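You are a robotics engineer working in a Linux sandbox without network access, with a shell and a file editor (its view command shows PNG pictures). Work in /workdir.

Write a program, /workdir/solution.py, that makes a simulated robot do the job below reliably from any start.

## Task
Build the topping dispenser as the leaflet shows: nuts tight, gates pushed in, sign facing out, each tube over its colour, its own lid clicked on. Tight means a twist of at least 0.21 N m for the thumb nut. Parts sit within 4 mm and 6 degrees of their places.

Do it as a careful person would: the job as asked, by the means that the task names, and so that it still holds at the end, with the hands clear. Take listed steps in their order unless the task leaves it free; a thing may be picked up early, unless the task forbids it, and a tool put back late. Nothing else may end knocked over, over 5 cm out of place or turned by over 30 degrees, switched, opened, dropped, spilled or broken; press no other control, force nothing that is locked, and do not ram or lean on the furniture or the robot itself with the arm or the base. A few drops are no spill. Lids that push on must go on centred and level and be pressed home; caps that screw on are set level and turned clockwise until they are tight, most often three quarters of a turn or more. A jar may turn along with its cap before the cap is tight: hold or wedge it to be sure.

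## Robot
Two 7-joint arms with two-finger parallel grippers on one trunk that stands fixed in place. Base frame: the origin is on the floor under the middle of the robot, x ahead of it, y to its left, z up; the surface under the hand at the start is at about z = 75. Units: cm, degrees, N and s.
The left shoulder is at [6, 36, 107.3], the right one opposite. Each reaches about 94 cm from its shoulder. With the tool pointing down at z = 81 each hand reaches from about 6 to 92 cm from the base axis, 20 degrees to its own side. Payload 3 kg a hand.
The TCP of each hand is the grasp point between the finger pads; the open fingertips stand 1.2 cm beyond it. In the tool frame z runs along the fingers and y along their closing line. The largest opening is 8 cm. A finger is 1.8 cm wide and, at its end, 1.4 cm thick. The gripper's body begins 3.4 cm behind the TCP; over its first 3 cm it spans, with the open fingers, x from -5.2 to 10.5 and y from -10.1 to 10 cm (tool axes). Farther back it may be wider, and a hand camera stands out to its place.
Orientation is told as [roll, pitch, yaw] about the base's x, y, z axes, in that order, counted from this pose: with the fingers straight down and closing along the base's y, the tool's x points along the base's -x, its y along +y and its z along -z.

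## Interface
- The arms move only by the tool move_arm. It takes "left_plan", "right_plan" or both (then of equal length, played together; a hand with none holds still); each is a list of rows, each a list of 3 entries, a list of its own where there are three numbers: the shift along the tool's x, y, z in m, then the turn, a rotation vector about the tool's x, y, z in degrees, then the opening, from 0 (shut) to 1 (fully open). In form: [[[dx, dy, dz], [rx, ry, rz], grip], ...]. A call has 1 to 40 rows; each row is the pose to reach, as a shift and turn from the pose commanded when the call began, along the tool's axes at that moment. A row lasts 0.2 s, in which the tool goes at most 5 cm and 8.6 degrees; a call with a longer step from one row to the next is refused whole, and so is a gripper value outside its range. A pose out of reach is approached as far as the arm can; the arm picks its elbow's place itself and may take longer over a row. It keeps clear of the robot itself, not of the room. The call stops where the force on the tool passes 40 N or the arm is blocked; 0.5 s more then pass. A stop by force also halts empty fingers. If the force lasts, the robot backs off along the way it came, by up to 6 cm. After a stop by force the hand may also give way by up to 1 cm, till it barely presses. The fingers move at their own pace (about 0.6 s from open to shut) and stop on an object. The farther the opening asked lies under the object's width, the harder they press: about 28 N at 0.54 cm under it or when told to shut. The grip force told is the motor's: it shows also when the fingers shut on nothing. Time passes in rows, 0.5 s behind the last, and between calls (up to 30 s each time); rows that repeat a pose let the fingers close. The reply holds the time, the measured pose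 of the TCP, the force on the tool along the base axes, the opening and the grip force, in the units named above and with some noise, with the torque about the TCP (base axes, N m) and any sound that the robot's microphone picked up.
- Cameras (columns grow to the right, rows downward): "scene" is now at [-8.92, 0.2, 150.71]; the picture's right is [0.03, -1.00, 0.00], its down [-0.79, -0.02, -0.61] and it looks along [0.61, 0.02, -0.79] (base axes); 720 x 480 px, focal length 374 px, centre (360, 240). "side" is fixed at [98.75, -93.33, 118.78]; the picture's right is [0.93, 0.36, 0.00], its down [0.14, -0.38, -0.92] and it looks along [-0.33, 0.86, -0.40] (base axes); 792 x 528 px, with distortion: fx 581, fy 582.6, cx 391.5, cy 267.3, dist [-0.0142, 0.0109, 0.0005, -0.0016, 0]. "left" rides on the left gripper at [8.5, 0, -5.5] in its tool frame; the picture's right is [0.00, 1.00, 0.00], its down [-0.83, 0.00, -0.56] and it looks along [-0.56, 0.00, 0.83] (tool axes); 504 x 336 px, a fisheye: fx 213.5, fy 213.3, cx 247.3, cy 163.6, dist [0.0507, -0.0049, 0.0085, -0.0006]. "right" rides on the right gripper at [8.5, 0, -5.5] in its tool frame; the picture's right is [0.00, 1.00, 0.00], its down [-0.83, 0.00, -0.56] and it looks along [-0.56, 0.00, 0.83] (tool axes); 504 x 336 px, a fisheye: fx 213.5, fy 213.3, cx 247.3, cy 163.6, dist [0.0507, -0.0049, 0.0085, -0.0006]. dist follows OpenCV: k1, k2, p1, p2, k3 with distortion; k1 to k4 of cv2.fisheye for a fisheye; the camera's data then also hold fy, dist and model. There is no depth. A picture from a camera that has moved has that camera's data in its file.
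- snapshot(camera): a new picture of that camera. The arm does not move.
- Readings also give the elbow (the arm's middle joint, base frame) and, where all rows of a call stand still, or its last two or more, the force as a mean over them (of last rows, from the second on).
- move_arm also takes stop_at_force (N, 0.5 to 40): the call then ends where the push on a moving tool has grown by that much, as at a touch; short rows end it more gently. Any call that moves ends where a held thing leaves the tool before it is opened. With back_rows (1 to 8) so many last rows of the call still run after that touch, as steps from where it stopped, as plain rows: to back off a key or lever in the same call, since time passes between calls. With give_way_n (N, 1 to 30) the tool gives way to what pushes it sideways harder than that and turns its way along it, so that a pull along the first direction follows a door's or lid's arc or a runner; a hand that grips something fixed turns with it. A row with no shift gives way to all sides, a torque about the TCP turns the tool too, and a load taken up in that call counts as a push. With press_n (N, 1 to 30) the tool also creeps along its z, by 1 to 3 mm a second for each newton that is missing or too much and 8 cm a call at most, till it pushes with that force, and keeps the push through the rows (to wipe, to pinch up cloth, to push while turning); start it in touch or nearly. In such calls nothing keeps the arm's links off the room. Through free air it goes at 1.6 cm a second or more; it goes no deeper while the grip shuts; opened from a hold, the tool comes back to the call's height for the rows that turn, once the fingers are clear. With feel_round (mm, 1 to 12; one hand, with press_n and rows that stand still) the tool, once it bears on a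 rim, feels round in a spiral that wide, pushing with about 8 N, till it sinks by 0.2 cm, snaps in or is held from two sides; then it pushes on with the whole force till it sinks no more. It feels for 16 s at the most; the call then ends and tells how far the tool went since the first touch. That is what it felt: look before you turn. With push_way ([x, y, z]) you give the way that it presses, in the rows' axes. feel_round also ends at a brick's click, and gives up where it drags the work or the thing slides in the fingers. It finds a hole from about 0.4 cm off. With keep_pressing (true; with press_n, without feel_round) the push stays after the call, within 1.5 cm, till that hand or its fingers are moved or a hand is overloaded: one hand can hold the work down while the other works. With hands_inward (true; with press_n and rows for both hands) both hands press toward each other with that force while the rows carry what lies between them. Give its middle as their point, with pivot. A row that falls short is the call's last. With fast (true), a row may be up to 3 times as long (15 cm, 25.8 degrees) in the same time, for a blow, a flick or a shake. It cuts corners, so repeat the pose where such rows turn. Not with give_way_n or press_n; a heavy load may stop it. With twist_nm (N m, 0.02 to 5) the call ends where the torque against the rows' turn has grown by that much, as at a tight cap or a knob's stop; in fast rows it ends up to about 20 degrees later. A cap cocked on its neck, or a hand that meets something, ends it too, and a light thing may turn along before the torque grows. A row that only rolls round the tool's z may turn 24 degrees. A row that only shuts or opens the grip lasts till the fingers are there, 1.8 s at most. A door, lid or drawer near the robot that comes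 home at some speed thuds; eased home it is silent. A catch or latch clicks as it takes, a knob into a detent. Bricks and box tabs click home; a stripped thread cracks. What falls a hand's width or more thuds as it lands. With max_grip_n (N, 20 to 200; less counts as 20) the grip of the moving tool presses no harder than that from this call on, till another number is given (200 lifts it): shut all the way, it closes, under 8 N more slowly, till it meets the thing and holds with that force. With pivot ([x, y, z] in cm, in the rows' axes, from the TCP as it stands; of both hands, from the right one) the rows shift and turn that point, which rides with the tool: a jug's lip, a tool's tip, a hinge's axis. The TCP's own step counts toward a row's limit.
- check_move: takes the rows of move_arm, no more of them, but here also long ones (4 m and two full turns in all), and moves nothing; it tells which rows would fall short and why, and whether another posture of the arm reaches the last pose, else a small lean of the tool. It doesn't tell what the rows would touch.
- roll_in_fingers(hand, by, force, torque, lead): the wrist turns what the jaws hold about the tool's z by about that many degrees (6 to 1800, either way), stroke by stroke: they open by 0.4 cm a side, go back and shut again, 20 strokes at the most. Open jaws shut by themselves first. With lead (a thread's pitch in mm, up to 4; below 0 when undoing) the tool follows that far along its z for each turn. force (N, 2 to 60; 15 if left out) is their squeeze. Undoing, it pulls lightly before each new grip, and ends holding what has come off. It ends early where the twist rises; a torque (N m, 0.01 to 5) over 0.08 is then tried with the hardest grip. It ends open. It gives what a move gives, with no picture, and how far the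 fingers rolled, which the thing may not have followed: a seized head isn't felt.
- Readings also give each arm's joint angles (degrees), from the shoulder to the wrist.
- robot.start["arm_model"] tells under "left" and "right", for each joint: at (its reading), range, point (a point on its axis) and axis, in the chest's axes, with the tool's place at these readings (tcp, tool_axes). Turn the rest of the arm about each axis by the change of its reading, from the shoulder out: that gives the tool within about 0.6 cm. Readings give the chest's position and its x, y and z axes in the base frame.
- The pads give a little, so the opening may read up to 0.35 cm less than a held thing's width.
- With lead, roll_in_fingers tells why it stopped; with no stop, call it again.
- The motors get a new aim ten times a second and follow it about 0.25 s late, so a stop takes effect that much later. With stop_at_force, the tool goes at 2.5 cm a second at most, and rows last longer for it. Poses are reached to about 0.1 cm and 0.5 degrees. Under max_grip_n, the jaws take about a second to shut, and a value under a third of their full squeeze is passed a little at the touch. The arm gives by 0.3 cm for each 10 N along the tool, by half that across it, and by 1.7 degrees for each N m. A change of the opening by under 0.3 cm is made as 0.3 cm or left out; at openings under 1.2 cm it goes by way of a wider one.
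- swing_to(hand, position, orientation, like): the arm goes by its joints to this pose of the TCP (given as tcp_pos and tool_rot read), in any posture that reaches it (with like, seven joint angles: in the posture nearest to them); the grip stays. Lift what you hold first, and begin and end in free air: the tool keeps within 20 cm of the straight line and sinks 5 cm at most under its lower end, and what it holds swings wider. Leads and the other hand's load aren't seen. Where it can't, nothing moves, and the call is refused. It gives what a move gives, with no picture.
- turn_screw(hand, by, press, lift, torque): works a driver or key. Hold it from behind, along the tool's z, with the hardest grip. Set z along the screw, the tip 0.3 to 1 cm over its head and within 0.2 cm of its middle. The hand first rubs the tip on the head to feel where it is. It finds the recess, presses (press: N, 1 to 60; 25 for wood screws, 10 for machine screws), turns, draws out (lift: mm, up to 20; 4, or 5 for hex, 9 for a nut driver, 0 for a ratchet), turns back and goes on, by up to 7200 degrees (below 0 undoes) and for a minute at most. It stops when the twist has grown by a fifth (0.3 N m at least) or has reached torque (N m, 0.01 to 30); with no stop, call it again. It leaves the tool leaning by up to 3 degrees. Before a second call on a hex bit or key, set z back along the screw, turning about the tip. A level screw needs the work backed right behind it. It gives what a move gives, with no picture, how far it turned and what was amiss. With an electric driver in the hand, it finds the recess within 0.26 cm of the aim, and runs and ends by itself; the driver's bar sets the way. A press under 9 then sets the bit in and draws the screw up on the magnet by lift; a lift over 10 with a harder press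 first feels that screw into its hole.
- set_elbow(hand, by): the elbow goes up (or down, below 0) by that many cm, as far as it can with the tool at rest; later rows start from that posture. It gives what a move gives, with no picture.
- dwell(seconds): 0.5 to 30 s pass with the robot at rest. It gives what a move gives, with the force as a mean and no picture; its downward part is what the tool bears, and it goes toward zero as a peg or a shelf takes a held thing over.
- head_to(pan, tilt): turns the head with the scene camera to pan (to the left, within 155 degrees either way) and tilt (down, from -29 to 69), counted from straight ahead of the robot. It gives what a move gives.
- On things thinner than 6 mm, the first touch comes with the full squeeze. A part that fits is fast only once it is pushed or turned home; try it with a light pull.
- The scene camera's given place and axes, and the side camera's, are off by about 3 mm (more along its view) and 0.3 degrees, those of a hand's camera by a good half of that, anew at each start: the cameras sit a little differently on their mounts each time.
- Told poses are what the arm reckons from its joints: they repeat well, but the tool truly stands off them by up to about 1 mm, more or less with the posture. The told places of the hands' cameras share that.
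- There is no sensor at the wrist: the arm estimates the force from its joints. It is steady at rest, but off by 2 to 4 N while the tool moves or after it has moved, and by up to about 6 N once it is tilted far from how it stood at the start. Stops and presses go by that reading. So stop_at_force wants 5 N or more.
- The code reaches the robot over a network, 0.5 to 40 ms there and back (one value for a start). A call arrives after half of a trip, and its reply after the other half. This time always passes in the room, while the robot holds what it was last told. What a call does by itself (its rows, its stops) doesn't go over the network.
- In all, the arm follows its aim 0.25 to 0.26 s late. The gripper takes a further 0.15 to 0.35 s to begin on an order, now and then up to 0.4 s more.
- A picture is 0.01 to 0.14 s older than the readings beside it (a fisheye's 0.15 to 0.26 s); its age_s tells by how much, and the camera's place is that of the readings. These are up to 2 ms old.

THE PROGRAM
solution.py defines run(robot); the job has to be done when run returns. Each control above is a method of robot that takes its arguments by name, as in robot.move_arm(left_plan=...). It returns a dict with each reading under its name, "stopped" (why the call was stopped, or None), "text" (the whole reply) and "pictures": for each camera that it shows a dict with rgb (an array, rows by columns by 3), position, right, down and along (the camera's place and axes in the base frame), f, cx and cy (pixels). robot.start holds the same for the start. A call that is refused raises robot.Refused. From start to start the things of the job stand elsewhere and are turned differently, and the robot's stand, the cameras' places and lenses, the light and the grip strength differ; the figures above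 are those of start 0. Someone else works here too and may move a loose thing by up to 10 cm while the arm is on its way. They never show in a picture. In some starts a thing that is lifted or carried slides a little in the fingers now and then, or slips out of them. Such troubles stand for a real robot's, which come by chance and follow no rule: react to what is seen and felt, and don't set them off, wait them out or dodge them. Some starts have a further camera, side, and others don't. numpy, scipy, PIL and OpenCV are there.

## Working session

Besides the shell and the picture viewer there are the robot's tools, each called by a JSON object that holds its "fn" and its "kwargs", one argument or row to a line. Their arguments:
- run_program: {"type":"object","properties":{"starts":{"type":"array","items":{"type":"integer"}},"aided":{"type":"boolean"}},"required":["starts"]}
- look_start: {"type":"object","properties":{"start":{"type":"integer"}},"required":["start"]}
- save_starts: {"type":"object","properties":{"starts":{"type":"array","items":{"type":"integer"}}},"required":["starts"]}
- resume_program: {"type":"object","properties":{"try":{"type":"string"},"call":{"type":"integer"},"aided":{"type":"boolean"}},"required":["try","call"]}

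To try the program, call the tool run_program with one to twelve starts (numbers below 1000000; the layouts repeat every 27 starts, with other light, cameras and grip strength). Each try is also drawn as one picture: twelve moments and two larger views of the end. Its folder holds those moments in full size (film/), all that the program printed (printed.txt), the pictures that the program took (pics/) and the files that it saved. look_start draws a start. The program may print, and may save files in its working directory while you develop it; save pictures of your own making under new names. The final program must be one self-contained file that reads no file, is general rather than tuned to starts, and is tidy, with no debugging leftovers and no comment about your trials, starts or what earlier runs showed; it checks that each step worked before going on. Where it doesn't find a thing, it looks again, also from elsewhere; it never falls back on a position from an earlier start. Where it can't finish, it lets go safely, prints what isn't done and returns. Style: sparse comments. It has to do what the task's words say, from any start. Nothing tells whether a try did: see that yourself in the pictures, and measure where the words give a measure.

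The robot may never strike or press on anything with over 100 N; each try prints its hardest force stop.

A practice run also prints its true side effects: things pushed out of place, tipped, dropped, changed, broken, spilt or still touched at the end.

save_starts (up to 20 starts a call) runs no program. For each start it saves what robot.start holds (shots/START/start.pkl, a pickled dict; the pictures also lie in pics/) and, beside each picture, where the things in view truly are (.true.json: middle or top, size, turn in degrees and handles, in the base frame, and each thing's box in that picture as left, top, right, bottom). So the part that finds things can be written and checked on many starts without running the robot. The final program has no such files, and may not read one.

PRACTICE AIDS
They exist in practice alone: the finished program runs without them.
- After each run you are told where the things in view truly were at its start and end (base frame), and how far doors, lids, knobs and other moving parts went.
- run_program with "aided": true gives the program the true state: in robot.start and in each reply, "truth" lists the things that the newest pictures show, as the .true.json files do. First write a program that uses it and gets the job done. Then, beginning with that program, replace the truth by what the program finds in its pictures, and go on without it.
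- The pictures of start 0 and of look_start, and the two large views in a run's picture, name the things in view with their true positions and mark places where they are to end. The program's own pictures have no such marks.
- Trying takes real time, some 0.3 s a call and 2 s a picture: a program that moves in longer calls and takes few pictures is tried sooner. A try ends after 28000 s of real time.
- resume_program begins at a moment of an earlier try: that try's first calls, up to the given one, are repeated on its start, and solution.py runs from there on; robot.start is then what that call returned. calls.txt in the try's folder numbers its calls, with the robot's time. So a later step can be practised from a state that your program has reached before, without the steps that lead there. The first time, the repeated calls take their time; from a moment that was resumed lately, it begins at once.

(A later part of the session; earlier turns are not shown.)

{"fn": "run_program", "kwargs": {
  "starts": [0,1,3,6,8,9,11,14,16,17,19,26]
}}

```text
start 0: the program ran to its end; ended at 3947 s after 1619 calls; force stops 4, the hardest at 81 N; side effects: none; picture: runs/040_start0/film.png
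truly, at the start (base frame, cm): dispenser stand middle [70.8, -0.1, 80.9], turned -179.0 degrees; crumb tray middle [82.9, -37.0, 75.8], turned -98.0 degrees; dispenser bridge middle [50.0, -1.6, 75.8], turned 90.0 degrees; topping sign middle [59.5, -32.0, 76.9], turned 109.0 degrees; topping cup middle [27.1, -27.8, 76.6], turned -10.0 degrees; valve body middle [66.1, 27.7, 77.3], turned 3.0 degrees; slide gate middle [71.6, 31.1, 76.3], turned 95.0 degrees; chocolate chip tube middle [49.9, 46.7, 79.6], turned 102.0 degrees; topping cup middle [53.8, -49.3, 76.6], turned 108.0 degrees; valve body middle [77.1, 47.5, 77.7], turned -47.0 degrees; slide gate middle [78.1, 13.4, 76.3], turned -102.0 degrees; sprinkle tube middle [66.5, 16.2, 79.6], turned -163.0 degrees; topping cup middle [83.2, -15.0, 76.6], turned -126.0 degrees; valve body middle [86.4, 25.7, 77.7], turned 61.0 degrees; slide gate middle [80.7, 34.5, 76.3], turned -59.0 degrees; pistachio tube middle [40.8, 36.6, 79.6], turned -9.0 degrees
truly, at the end (base frame, cm): dispenser stand middle [62.1, -8.1, 80.9], turned 106.0 degrees; crumb tray middle [61.3, -8.4, 77.4], turned -74.0 degrees; dispenser bridge middle [61.4, -8.4, 85.2], turned -74.0 degrees; topping sign middle [66.8, -6.7, 77.9], turned 106.0 degrees; topping cup middle [41.1, -27.2, 76.6], turned -114.0 degrees; valve body middle [61.5, -8.4, 86.1], turned -74.0 degrees; slide gate middle [62.1, -8.2, 87.4], turned 106.0 degrees; chocolate chip tube middle [63.6, -15.8, 92.1], turned 22.0 degrees; topping cup middle [61.3, -8.3, 78.6], turned -175.0 degrees; valve body middle [59.3, -1.1, 86.1], turned 106.0 degrees; slide gate middle [64.2, -15.5, 87.4], turned 106.0 degrees; sprinkle tube middle [61.5, -8.4, 92.1], turned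 154.0 degrees; topping cup middle [63.5, -15.6, 78.6], turned -33.0 degrees; valve body middle [63.5, -15.7, 86.1], turned -74.0 degrees; slide gate middle [60.0, -1.0, 87.4], turned 106.0 degrees; pistachio tube middle [59.4, -1.2, 92.1], turned 22.0 degrees

start 1: the program ran to its end; ended at 4230 s after 1782 calls; force stops 0; side effects: none; picture: runs/040_start1/film.png
truly, at the start (base frame, cm): dispenser stand middle [81.1, 12.5, 80.9], turned 29.0 degrees; crumb tray middle [74.1, -22.8, 75.8], turned 87.0 degrees; dispenser bridge middle [58.1, 10.2, 75.8], turned 86.0 degrees; topping sign middle [62.5, -18.6, 76.9], turned 70.0 degrees; topping cup middle [63.2, -39.6, 76.6], turned -9.0 degrees; valve body middle [76.0, 56.1, 77.7], turned 18.0 degrees; slide gate middle [72.5, 37.4, 76.3], turned 91.0 degrees; chocolate chip tube middle [64.0, 62.2, 79.6], turned 114.0 degrees; topping cup middle [87.1, -9.5, 76.6], turned -156.0 degrees; valve body middle [50.1, 57.3, 77.7], turned -54.0 degrees; slide gate middle [83.9, 48.0, 76.3], turned 142.0 degrees; sprinkle tube middle [55.0, 31.2, 80.3], turned 90.0 degrees; topping cup middle [90.7, -18.9, 76.6], turned -106.0 degrees; valve body middle [94.5, 33.4, 77.7], turned -155.0 degrees; slide gate middle [81.0, 36.4, 76.3], turned -86.0 degrees; pistachio tube middle [55.0, 39.4, 80.3], turned 90.0 degrees
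truly, at the end (base frame, cm): dispenser stand middle [62.2, 8.6, 80.9], turned 72.0 degrees; crumb tray middle [61.5, 8.7, 77.4], turned 72.0 degrees; dispenser bridge middle [61.6, 8.9, 85.2], turned 72.0 degrees; topping sign middle [66.9, 7.1, 77.9], turned 72.0 degrees; topping cup middle [77.0, -17.9, 76.6], turned 11.0 degrees; valve body middle [59.2, 1.7, 86.1], turned -108.0 degrees; slide gate middle [62.2, 8.6, 87.4], turned 72.0 degrees; chocolate chip tube middle [59.2, 1.7, 92.1], turned 4.0 degrees; topping cup middle [64.0, 15.9, 78.6], turned 62.0 degrees; valve body middle [61.6, 8.9, 86.1], turned -108.0 degrees; slide gate middle [59.8, 1.5, 87.4], turned 72.0 degrees; sprinkle tube middle [61.7, 8.8, 92.1], turned 72.0 degrees; topping cup middle [61.6, 8.8, 78.6], turned -144.0 degrees; valve body middle [98.2, 32.7, 77.4], turned 15.0 degrees; slide gate middle [81.0, 36.4, 76.3], turned -86.0 degrees; pistachio tube middle [55.0, 39.4, 80.3], turned 90.0 degrees

start 3: the program ran to its end; ended at 3478 s after 1491 calls; force stops 0; side effects: none; picture: runs/040_start3/film.png
truly, at the start (base frame, cm): dispenser stand middle [75.0, 7.7, 80.9], turned 48.0 degrees; crumb tray middle [74.5, -24.9, 75.8], turned -96.0 degrees; dispenser bridge middle [50.1, 8.4, 75.8], turned 83.0 degrees; topping sign middle [61.9, -24.5, 76.9], turned 108.0 degrees; topping cup middle [49.5, -38.6, 76.6], turned 88.0 degrees; valve body middle [58.0, 31.2, 78.3], turned 90.0 degrees; slide gate middle [69.5, 36.8, 76.3], turned 116.0 degrees; chocolate chip tube middle [46.1, 54.4, 79.6], turned -83.0 degrees; topping cup middle [33.9, -19.1, 76.6], turned 21.0 degrees; valve body middle [39.2, 39.1, 77.7], turned 153.0 degrees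; slide gate middle [39.5, 46.6, 76.3], turned -66.0 degrees; sprinkle tube middle [58.2, 58.4, 79.6], turned 71.0 degrees; topping cup middle [43.4, -22.4, 76.6], turned -149.0 degrees; valve body middle [83.0, 40.6, 77.7], turned -113.0 degrees; slide gate middle [72.3, 56.2, 76.3], turned -27.0 degrees; pistachio tube middle [68.2, 46.9, 79.6], turned -106.0 degrees
truly, at the end (base frame, cm): dispenser stand middle [63.9, 10.6, 80.9], turned 81.0 degrees; crumb tray middle [63.2, 10.8, 77.4], turned -99.0 degrees; dispenser bridge middle [63.3, 10.7, 85.2], turned 81.0 degrees; topping sign middle [68.7, 9.9, 77.9], turned 81.0 degrees; topping cup middle [64.5, 18.4, 78.6], turned 173.0 degrees; valve body middle [63.3, 10.6, 86.1], turned -98.0 degrees; slide gate middle [62.9, 3.1, 87.4], turned 82.0 degrees; chocolate chip tube middle [62.2, 3.2, 92.1], turned 108.0 degrees; topping cup middle [36.6, -16.3, 76.6], turned 16.0 degrees; valve body middle [44.0, 35.5, 77.3], turned 180.0 degrees; slide gate middle [64.0, 10.5, 87.4], turned 82.0 degrees; sprinkle tube middle [63.3, 10.6, 92.1], turned -80.0 degrees; topping cup middle [63.3, 10.8, 78.6], turned -109.0 degrees; valve body middle [62.2, 3.2, 86.1], turned -99.0 degrees; slide gate middle [72.3, 56.2, 76.3], turned -27.0 degrees; pistachio tube middle [68.2, 46.9, 79.6], turned -106.0 degrees

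start 6: the program ran to its end; ended at 4397 s after 1829 calls; force stops 0; side effects: td cup0 on the floor; picture: runs/040_start6/film.png
truly, at the start (base frame, cm): dispenser stand middle [67.0, 7.9, 80.9], turned 92.0 degrees; crumb tray middle [70.8, -25.0, 75.8], turned 90.0 degrees; dispenser bridge middle [49.9, 1.9, 75.8], turned 80.0 degrees; topping sign middle [62.4, -25.7, 76.9], turned 95.0 degrees; topping cup middle [39.6, -21.6, 76.6], turned 85.0 degrees; valve body middle [68.3, 35.3, 77.7], turned -171.0 degrees; slide gate middle [39.9, 42.2, 76.3], turned 134.0 degrees; chocolate chip tube middle [57.3, 54.4, 79.6], turned 79.0 degrees; topping cup middle [54.5, -26.3, 76.6], turned 148.0 degrees; valve body middle [67.8, 48.8, 77.7], turned -82.0 degrees; slide gate middle [76.7, 43.1, 76.3], turned 97.0 degrees; sprinkle tube middle [48.9, 29.8, 80.3], turned 88.0 degrees; topping cup middle [79.8, -7.6, 76.6], turned -154.0 degrees; valve body middle [46.4, 55.1, 77.7], turned 67.0 degrees; slide gate middle [82.2, 50.8, 76.3], turned -99.0 degrees; pistachio tube middle [73.4, 56.8, 79.6], turned -131.0 degrees
truly, at the end (base frame, cm): dispenser stand middle [63.3, 6.7, 80.9], turned 80.0 degrees; crumb tray middle [62.7, 6.8, 77.4], turned 80.0 degrees; dispenser bridge middle [62.6, 6.9, 85.2], turned 79.0 degrees; topping sign middle [49.3, -27.3, 75.2], turned 93.0 degrees; topping cup middle [74.4, -24.7, 2.5], turned 123.0 degrees; valve body middle [61.1, -0.7, 86.1], turned 80.0 degrees; slide gate middle [64.6, 14.3, 87.4], turned 80.0 degrees; chocolate chip tube middle [61.1, -0.7, 92.1], turned 9.0 degrees; topping cup middle [62.7, 6.8, 78.6], turned 129.0 degrees; valve body middle [63.9, 14.4,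 86.1], turned 80.0 degrees; slide gate middle [61.8, -0.8, 87.4], turned 80.0 degrees; sprinkle tube middle [62.6, 7.0, 92.1], turned 32.0 degrees; topping cup middle [61.4, -0.7, 78.6], turned -122.0 degrees; valve body middle [62.6, 6.9, 86.1], turned 79.0 degrees; slide gate middle [63.3, 6.8, 87.4], turned 79.0 degrees; pistachio tube middle [63.9, 14.4, 92.1], turned 114.0 degrees

start 8: the program ran to its end; ended at 1191 s after 544 calls; force stops 4, the hardest at 61 N; side effects: none; picture: runs/040_start8/film.png
truly, at the start (base frame, cm): dispenser stand middle [63.2, 6.8, 80.9], turned 91.0 degrees; crumb tray middle [86.3, -23.5, 75.8], turned -89.0 degrees; dispenser bridge middle [49.7, 7.7, 75.8], turned 86.0 degrees; topping sign middle [59.6, -21.3, 76.9], turned 62.0 degrees; topping cup middle [46.6, -40.7, 76.6], turned 25.0 degrees; valve body middle [33.5, 46.9, 77.7], turned 122.0 degrees; slide gate middle [86.5, 3.2, 76.3], turned -117.0 degrees; chocolate chip tube middle [72.2, 41.6, 79.6], turned -63.0 degrees; topping cup middle [76.8, -2.0, 76.6], turned -151.0 degrees; valve body middle [82.9, 54.4, 77.7], turned -89.0 degrees; slide gate middle [81.0, 19.0, 76.3], turned 103.0 degrees; sprinkle tube middle [53.6, 33.3, 80.3], turned 89.0 degrees; topping cup middle [33.8, -13.4, 76.6], turned 115.0 degrees; valve body middle [44.8, 42.5, 77.7], turned 157.0 degrees; slide gate middle [86.6, 34.5, 76.3], turned 148.0 degrees; pistachio tube middle [70.0, 52.0, 79.6], turned 166.0 degrees
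truly, at the end (base frame, cm): dispenser stand middle [61.9, 6.7, 80.9], turned 90.0 degrees; crumb tray middle [61.1, 6.6, 77.4], turned -90.0 degrees; dispenser bridge middle [53.2, 7.0, 76.6], turned 90.0 degrees; topping sign middle [66.8, 6.7, 77.9], turned 90.0 degrees; topping cup middle [61.1, -1.0, 78.6], turned 70.0 degrees; valve body middle [33.5, 46.9, 77.7], turned 122.0 degrees; slide gate middle [86.5, 3.2, 76.3], turned -117.0 degrees; chocolate chip tube middle [72.2, 41.6, 79.6], turned -63.0 degrees; topping cup middle [61.1, 6.6, 78.6], turned 163.0 degrees; valve body middle [82.9, 54.4, 77.7], turned -89.0 degrees; slide gate middle [81.0, 19.0, 76.3], turned 103.0 degrees; sprinkle tube middle [53.6, 33.3, 80.3], turned 89.0 degrees; topping cup middle [61.2, 14.1, 78.6], turned 71.0 degrees; valve body middle [44.8, 42.5, 77.7], turned 157.0 degrees; slide gate middle [86.6, 34.5, 76.3], turned 148.0 degrees; pistachio tube middle [70.0, 52.0, 79.6], turned 166.0 degrees

start 9: the program ran to its end; ended at 3394 s after 1513 calls; force stops 0; side effects: none; picture: runs/040_start9/film.png
truly, at the start (base frame, cm): dispenser stand middle [57.2, -19.0, 80.9], turned -90.0 degrees; crumb tray middle [45.4, 5.3, 75.8], turned 165.0 degrees; dispenser bridge middle [70.9, -24.1, 75.8], turned -93.0 degrees; topping sign middle [65.4, 6.9, 76.9], turned -89.0 degrees; topping cup middle [69.7, 22.7, 76.6], turned -87.0 degrees; valve body middle [40.7, -55.5, 77.7], turned -177.0 degrees; slide gate middle [54.7, -52.9, 76.3], turned -80.0 degrees; chocolate chip tube middle [52.3, -75.6, 79.6], turned -169.0 degrees; topping cup middle [75.7, 30.1, 76.6], turned 176.0 degrees; valve body middle [62.4, -76.7, 77.7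], turned 157.0 degrees; slide gate middle [39.4, -33.7, 76.3], turned -113.0 degrees; sprinkle tube middle [75.0, -46.2, 80.3], turned -90.0 degrees; topping cup middle [43.0, -17.5, 76.6], turned -82.0 degrees; valve body middle [52.7, -41.5, 77.7], turned 96.0 degrees; slide gate middle [47.8, -62.9, 76.3], turned 153.0 degrees; pistachio tube middle [73.5, -72.5, 79.6], turned -97.0 degrees
truly, at the end (base frame, cm): dispenser stand middle [44.3, 15.0, 80.9], turned 101.0 degrees; crumb tray middle [43.6, 14.8, 77.4], turned -79.0 degrees; dispenser bridge middle [43.6, 14.9, 85.2], turned -79.0 degrees; topping sign middle [49.0, 16.0, 77.9], turned 101.0 degrees; topping cup middle [45.2, 7.3, 78.6], turned -16.0 degrees; valve body middle [45.0, 7.4, 86.1], turned -79.0 degrees; slide gate middle [45.7, 7.5, 87.4], turned 101.0 degrees; chocolate chip tube middle [45.0, 7.3, 92.1], turned -69.0 degrees; topping cup middle [42.2, 22.3, 78.6], turned 159.0 degrees; valve body middle [42.2, 22.4, 86.1], turned -78.0 degrees; slide gate middle [44.2, 15.0, 87.4], turned 101.0 degrees; sprinkle tube middle [43.6, 14.8, 92.1], turned 28.0 degrees; topping cup middle [43.7, 14.8, 78.6], turned -23.0 degrees; valve body middle [43.6, 14.8, 86.1], turned -79.0 degrees; slide gate middle [42.9, 22.5, 87.4], turned 102.0 degrees; pistachio tube middle [42.2, 22.3, 92.1], turned 26.0 degrees

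start 11: the program ran to its end; ended at 3164 s after 1421 calls; force stops 1, the hardest at 40 N; side effects: none; picture: runs/040_start11/film.png
truly, at the start (base frame, cm): dispenser stand middle [66.9, 4.6, 80.9], turned 88.0 degrees; crumb tray middle [88.7, -33.6, 75.8], turned -77.0 degrees; dispenser bridge middle [55.0, 3.4, 75.8], turned 90.0 degrees; topping sign middle [68.0, -28.4, 76.9], turned 117.0 degrees; topping cup middle [41.6, -19.3, 76.6], turned 3.0 degrees; valve body middle [79.2, 3.2, 77.7], turned -28.0 degrees; slide gate middle [87.6, 25.7, 76.3], turned 73.0 degrees; chocolate chip tube middle [57.0, 42.5, 80.3], turned 86.0 degrees; topping cup middle [56.2, -37.1, 76.6], turned -31.0 degrees; valve body middle [83.4, 37.9, 77.7], turned -18.0 degrees; slide gate middle [80.8, 51.2, 76.3], turned 153.0 degrees; sprinkle tube middle [56.0, 26.1, 80.3], turned 86.0 degrees; topping cup middle [65.1, -16.3, 76.6], turned 90.0 degrees; valve body middle [72.8, 56.1, 77.7], turned 142.0 degrees; slide gate middle [49.0, 47.7, 76.3], turned -174.0 degrees; pistachio tube middle [42.2, 38.2, 79.6], turned 130.0 degrees
truly, at the end (base frame, cm): dispenser stand middle [63.5, 4.4, 80.9], turned 90.0 degrees; crumb tray middle [62.7, 4.5, 77.4], turned 90.0 degrees; dispenser bridge middle [62.8, 4.4, 85.2], turned 90.0 degrees; topping sign middle [68.4, 4.5, 77.9], turned 90.0 degrees; topping cup middle [62.6, 12.1, 78.6], turned -55.0 degrees; valve body middle [62.8, -3.2, 86.1], turned -90.0 degrees; slide gate middle [72.9, 10.2, 76.3], turned 90.0 degrees; chocolate chip tube middle [62.8, -3.2, 92.1], turned 56.0 degrees; topping cup middle [62.8, -3.0, 78.6], turned 30.0 degrees; valve body middle [62.9,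 4.4, 86.1], turned -89.0 degrees; slide gate middle [63.6, 4.4, 87.4], turned 91.0 degrees; sprinkle tube middle [62.9, 4.4, 92.1], turned 124.0 degrees; topping cup middle [62.5, 4.5, 78.6], turned 51.0 degrees; valve body middle [62.8, 12.0, 86.1], turned 90.0 degrees; slide gate middle [63.5, -3.2, 87.4], turned 90.0 degrees; pistachio tube middle [62.9, 12.0, 92.1], turned 131.0 degrees

start 14: the program ran to its end; ended at 3787 s after 1595 calls; force stops 3, the hardest at 46 N; side effects: none; picture: runs/040_start14/film.png
truly, at the start (base frame, cm): dispenser stand middle [83.5, 9.8, 80.9], turned 155.0 degrees; crumb tray middle [79.4, -20.2, 75.8], turned 163.0 degrees; dispenser bridge middle [48.8, 8.5, 75.8], turned 87.0 degrees; topping sign middle [60.5, -23.7, 76.9], turned 84.0 degrees; topping cup middle [47.6, -32.5, 76.6], turned 96.0 degrees; valve body middle [76.9, 38.6, 77.7], turned 126.0 degrees; slide gate middle [71.3, 54.9, 76.3], turned 89.0 degrees; chocolate chip tube middle [50.8, 48.1, 80.3], turned 93.0 degrees; topping cup middle [51.0, -43.5, 76.6], turned 96.0 degrees; valve body middle [39.2, 51.3, 77.7], turned -84.0 degrees; slide gate middle [61.6, 57.3, 76.3], turned -124.0 degrees; sprinkle tube middle [87.0, 36.2, 79.6], turned -12.0 degrees; topping cup middle [48.0, -12.4, 76.6], turned -21.0 degrees; valve body middle [58.7, 48.5, 78.3], turned 93.0 degrees; slide gate middle [82.3, 46.2, 76.3], turned 112.0 degrees; pistachio tube middle [51.2, 39.9, 80.3], turned 93.0 degrees
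truly, at the end (base frame, cm): dispenser stand middle [62.4, 5.7, 80.9], turned 86.0 degrees; crumb tray middle [61.7, 5.8, 77.4], turned -93.0 degrees; dispenser bridge middle [61.7, 5.8, 85.2], turned 86.0 degrees; topping sign middle [60.4, -23.9, 76.9], turned 84.0 degrees; topping cup middle [61.6, 5.8, 78.6], turned 150.0 degrees; valve body middle [75.4, 18.8, 77.4], turned 79.0 degrees; slide gate middle [79.5, 21.6, 76.3], turned -111.0 degrees; chocolate chip tube middle [61.3, -1.7, 92.1], turned -116.0 degrees; topping cup middle [73.1, -23.7, 76.6], turned 125.0 degrees; valve body middle [62.3, 13.3, 86.1], turned 86.0 degrees; slide gate middle [62.0, -1.8, 87.4], turned 86.0 degrees; sprinkle tube middle [87.0, 36.2, 79.6], turned -12.0 degrees; topping cup middle [50.1, -6.8, 76.6], turned -2.0 degrees; valve body middle [61.3, -1.8, 86.1], turned 85.0 degrees; slide gate middle [82.3, 46.2, 76.3], turned 112.0 degrees; pistachio tube middle [62.3, 13.4, 92.1], turned 89.0 degrees

start 16: the program ran to its end; ended at 1680 s after 661 calls; force stops 1, the hardest at 40 N; side effects: none; picture: runs/040_start16/film.png
truly, at the start (base frame, cm): dispenser stand middle [61.3, 6.9, 80.9], turned 87.0 degrees; crumb tray middle [83.0, -14.0, 75.8], turned -7.0 degrees; dispenser bridge middle [50.0, 8.4, 75.8], turned 90.0 degrees; topping sign middle [61.2, -21.7, 76.9], turned 91.0 degrees; topping cup middle [78.9, -29.7, 76.6], turned -176.0 degrees; valve body middle [40.5, 42.0, 77.7], turned -135.0 degrees; slide gate middle [68.3, 38.7, 76.3], turned 126.0 degrees; chocolate chip tube middle [70.7, 30.5, 79.6], turned 90.0 degrees; topping cup middle [30.7, -17.1, 76.6], turned -118.0 degrees; valve body middle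 [91.5, 29.5, 77.7], turned -136.0 degrees; slide gate middle [91.1, 43.4, 76.3], turned -149.0 degrees; sprinkle tube middle [51.4, 30.4, 80.3], turned 93.0 degrees; topping cup middle [44.1, -25.9, 76.6], turned 153.0 degrees; valve body middle [55.9, 55.3, 77.7], turned 174.0 degrees; slide gate middle [79.7, 51.4, 76.3], turned -28.0 degrees; pistachio tube middle [89.4, 20.7, 79.6], turned 56.0 degrees
truly, at the end (base frame, cm): dispenser stand middle [61.3, 6.9, 80.9], turned 87.0 degrees; crumb tray middle [60.6, 7.0, 77.4], turned -93.0 degrees; dispenser bridge middle [49.2, 8.1, 75.8], turned 86.0 degrees; topping sign middle [68.7, -23.6, 75.2], turned 69.0 degrees; topping cup middle [60.1, -0.7, 78.6], turned -66.0 degrees; valve body middle [40.5, 42.0, 77.7], turned -135.0 degrees; slide gate middle [68.3, 38.7, 76.3], turned 126.0 degrees; chocolate chip tube middle [70.7, 30.5, 79.6], turned 90.0 degrees; topping cup middle [60.3, 14.7, 78.9], turned 164.0 degrees; valve body middle [91.5, 29.5, 77.7], turned -136.0 degrees; slide gate middle [91.1, 43.4, 76.3], turned -149.0 degrees; sprinkle tube middle [51.4, 30.4, 80.3], turned 93.0 degrees; topping cup middle [60.5, 7.1, 78.6], turned 169.0 degrees; valve body middle [55.9, 55.3, 77.7], turned 174.0 degrees; slide gate middle [79.7, 51.4, 76.3], turned -28.0 degrees; pistachio tube middle [89.4, 20.7, 79.6], turned 56.0 degrees

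start 17: the program ran to its end; ended at 3771 s after 1593 calls; force stops 0; side effects: none; picture: runs/040_start17/film.png
truly, at the start (base frame, cm): dispenser stand middle [61.7, -4.7, 80.9], turned -95.0 degrees; crumb tray middle [42.8, 35.3, 75.8], turned 69.0 degrees; dispenser bridge middle [76.5, -1.7, 75.8], turned -85.0 degrees; topping sign middle [58.3, 28.9, 76.9], turned -117.0 degrees; topping cup middle [49.8, 16.7, 76.6], turned -92.0 degrees; valve body middle [34.5, -7.5, 77.7], turned 102.0 degrees; slide gate middle [49.5, -10.3, 76.3], turned -171.0 degrees; chocolate chip tube middle [66.0, -53.6, 79.6], turned -114.0 degrees; topping cup middle [89.3, 32.6, 76.6], turned -176.0 degrees; valve body middle [59.0, -42.2, 77.7], turned -58.0 degrees; slide gate middle [41.5, -39.6, 76.3], turned 8.0 degrees; sprinkle tube middle [90.0, -41.4, 79.6], turned 146.0 degrees; topping cup middle [45.5, 1.1, 76.6], turned 58.0 degrees; valve body middle [74.0, -53.0, 77.7], turned -92.0 degrees; slide gate middle [50.6, -46.3, 76.3], turned 103.0 degrees; pistachio tube middle [51.9, -26.9, 79.6], turned 25.0 degrees
truly, at the end (base frame, cm): dispenser stand middle [58.5, -0.2, 80.9], turned -108.0 degrees; crumb tray middle [59.2, -0.4, 77.4], turned -107.0 degrees; dispenser bridge middle [59.1, -0.5, 85.2], turned -108.0 degrees; topping sign middle [58.3, 29.0, 76.9], turned 62.0 degrees; topping cup middle [61.5, 6.8, 78.6], turned -143.0 degrees; valve body middle [56.8, -7.8, 86.1], turned 72.0 degrees; slide gate middle [60.8, 7.0, 87.4], turned -107.0 degrees; chocolate chip tube middle [61.5, 6.8, 92.1], turned -56.0 degrees; topping cup middle [57.1, -7.6, 78.6], turned 31.0 degrees; valve body middle [61.4,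 6.8, 86.1], turned 73.0 degrees; slide gate middle [58.5, -0.3, 87.4], turned -106.0 degrees; sprinkle tube middle [59.1, -0.5, 92.1], turned 145.0 degrees; topping cup middle [59.2, -0.4, 78.6], turned 40.0 degrees; valve body middle [59.2, -0.5, 86.1], turned -107.0 degrees; slide gate middle [56.2, -7.6, 87.4], turned -107.0 degrees; pistachio tube middle [56.9, -7.8, 92.1], turned 38.0 degrees

start 19: the program ran to its end; ended at 4518 s after 1805 calls; force stops 0; side effects: none; picture: runs/040_start19/film.png
truly, at the start (base frame, cm): dispenser stand middle [65.6, 9.3, 80.9], turned 95.0 degrees; crumb tray middle [82.2, -17.1, 75.8], turned 165.0 degrees; dispenser bridge middle [47.2, 7.6, 75.8], turned 92.0 degrees; topping sign middle [61.1, -18.8, 76.9], turned 95.0 degrees; topping cup middle [53.9, -35.9, 76.6], turned -153.0 degrees; valve body middle [63.0, 62.1, 77.7], turned 100.0 degrees; slide gate middle [82.7, 27.3, 76.3], turned -168.0 degrees; chocolate chip tube middle [38.1, 54.9, 79.6], turned 163.0 degrees; topping cup middle [45.5, -22.7, 76.6], turned 62.0 degrees; valve body middle [70.0, 54.5, 77.7], turned 176.0 degrees; slide gate middle [82.0, 36.4, 76.3], turned 177.0 degrees; sprinkle tube middle [38.6, 40.1, 79.6], turned -120.0 degrees; topping cup middle [41.4, -13.9, 76.6], turned 133.0 degrees; valve body middle [58.0, 47.6, 78.3], turned 90.0 degrees; slide gate middle [81.3, 45.3, 76.3], turned -170.0 degrees; pistachio tube middle [50.0, 39.4, 80.3], turned 90.0 degrees
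truly, at the end (base frame, cm): dispenser stand middle [63.1, 10.1, 80.9], turned 79.0 degrees; crumb tray middle [62.3, 10.3, 77.4], turned -101.0 degrees; dispenser bridge middle [62.3, 10.3, 85.2], turned -100.0 degrees; topping sign middle [67.9, 9.2, 77.9], turned 79.0 degrees; topping cup middle [53.6, -8.9, 76.6], turned -74.0 degrees; valve body middle [62.4, 10.3, 86.1], turned -101.0 degrees; slide gate middle [63.1, 10.2, 87.4], turned 79.0 degrees; chocolate chip tube middle [61.1, 2.9, 92.1], turned 114.0 degrees; topping cup middle [61.0, 2.9, 78.6], turned 81.0 degrees; valve body middle [61.0, 2.9, 86.1], turned 80.0 degrees; slide gate middle [64.4, 17.6, 87.4], turned 79.0 degrees; sprinkle tube middle [62.4, 10.3, 92.1], turned -42.0 degrees; topping cup middle [62.5, 10.2, 78.6], turned 80.0 degrees; valve body middle [63.8, 17.8, 86.1], turned 79.0 degrees; slide gate middle [61.7, 2.7, 87.4], turned 80.0 degrees; pistachio tube middle [63.8, 17.8, 92.1], turned -4.0 degrees

start 26: the program ran to its end; ended at 3506 s after 1347 calls; force stops 0; side effects: none; picture: runs/040_start26/film.png
truly, at the start (base frame, cm): dispenser stand middle [63.6, -2.7, 80.9], turned 88.0 degrees; crumb tray middle [81.9, -43.3, 75.8], turned -74.0 degrees; dispenser bridge middle [84.3, -8.3, 75.8], turned 99.0 degrees; topping sign middle [65.8, -32.5, 76.9], turned 122.0 degrees; topping cup middle [50.1, -35.8, 76.6], turned 85.0 degrees; valve body middle [57.8, 22.5, 78.3], turned 85.0 degrees; slide gate middle [76.0, 39.1, 76.3], turned 59.0 degrees; chocolate chip tube middle [50.1, 13.1, 79.6], turned 36.0 degrees; topping cup middle [49.2, 4.5, 76.6], turned 81.0 degrees; valve body middle [76.2, 23.8, 77.7], turned 84.0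 degrees; slide gate middle [59.5, 49.2, 76.3], turned -159.0 degrees; sprinkle tube middle [31.4, 35.9, 79.6], turned -119.0 degrees; topping cup middle [50.0, -8.3, 76.6], turned 136.0 degrees; valve body middle [86.8, 38.2, 77.7], turned 97.0 degrees; slide gate middle [69.0, 29.9, 76.3], turned -30.0 degrees; pistachio tube middle [41.3, 32.7, 79.6], turned 46.0 degrees
truly, at the end (base frame, cm): dispenser stand middle [63.5, -2.7, 80.9], turned 88.0 degrees; crumb tray middle [62.9, -2.7, 77.4], turned 88.0 degrees; dispenser bridge middle [62.8, -2.6, 85.2], turned 88.0 degrees; topping sign middle [65.8, -32.5, 76.9], turned 122.0 degrees; topping cup middle [45.8, -21.8, 76.6], turned 108.0 degrees; valve body middle [47.0, 5.0, 77.5], turned -111.0 degrees; slide gate middle [63.2, -10.3, 87.4], turned 86.0 degrees; chocolate chip tube middle [47.4, -15.7, 77.5], turned -83.0 degrees; topping cup middle [53.8, -5.0, 77.5], turned -80.0 degrees; valve body middle [62.8, -2.7, 86.1], turned -92.0 degrees; slide gate middle [59.5, 49.2, 76.3], turned -159.0 degrees; sprinkle tube middle [62.7, -2.7, 92.1], turned 88.0 degrees; topping cup middle [63.2, 4.9, 78.6], turned 15.0 degrees; valve body middle [62.5, -10.2, 86.1], turned -94.0 degrees; slide gate middle [63.4, -2.7, 87.4], turned 88.0 degrees; pistachio tube middle [41.3, 32.7, 79.6], turned 46.0 degrees
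```

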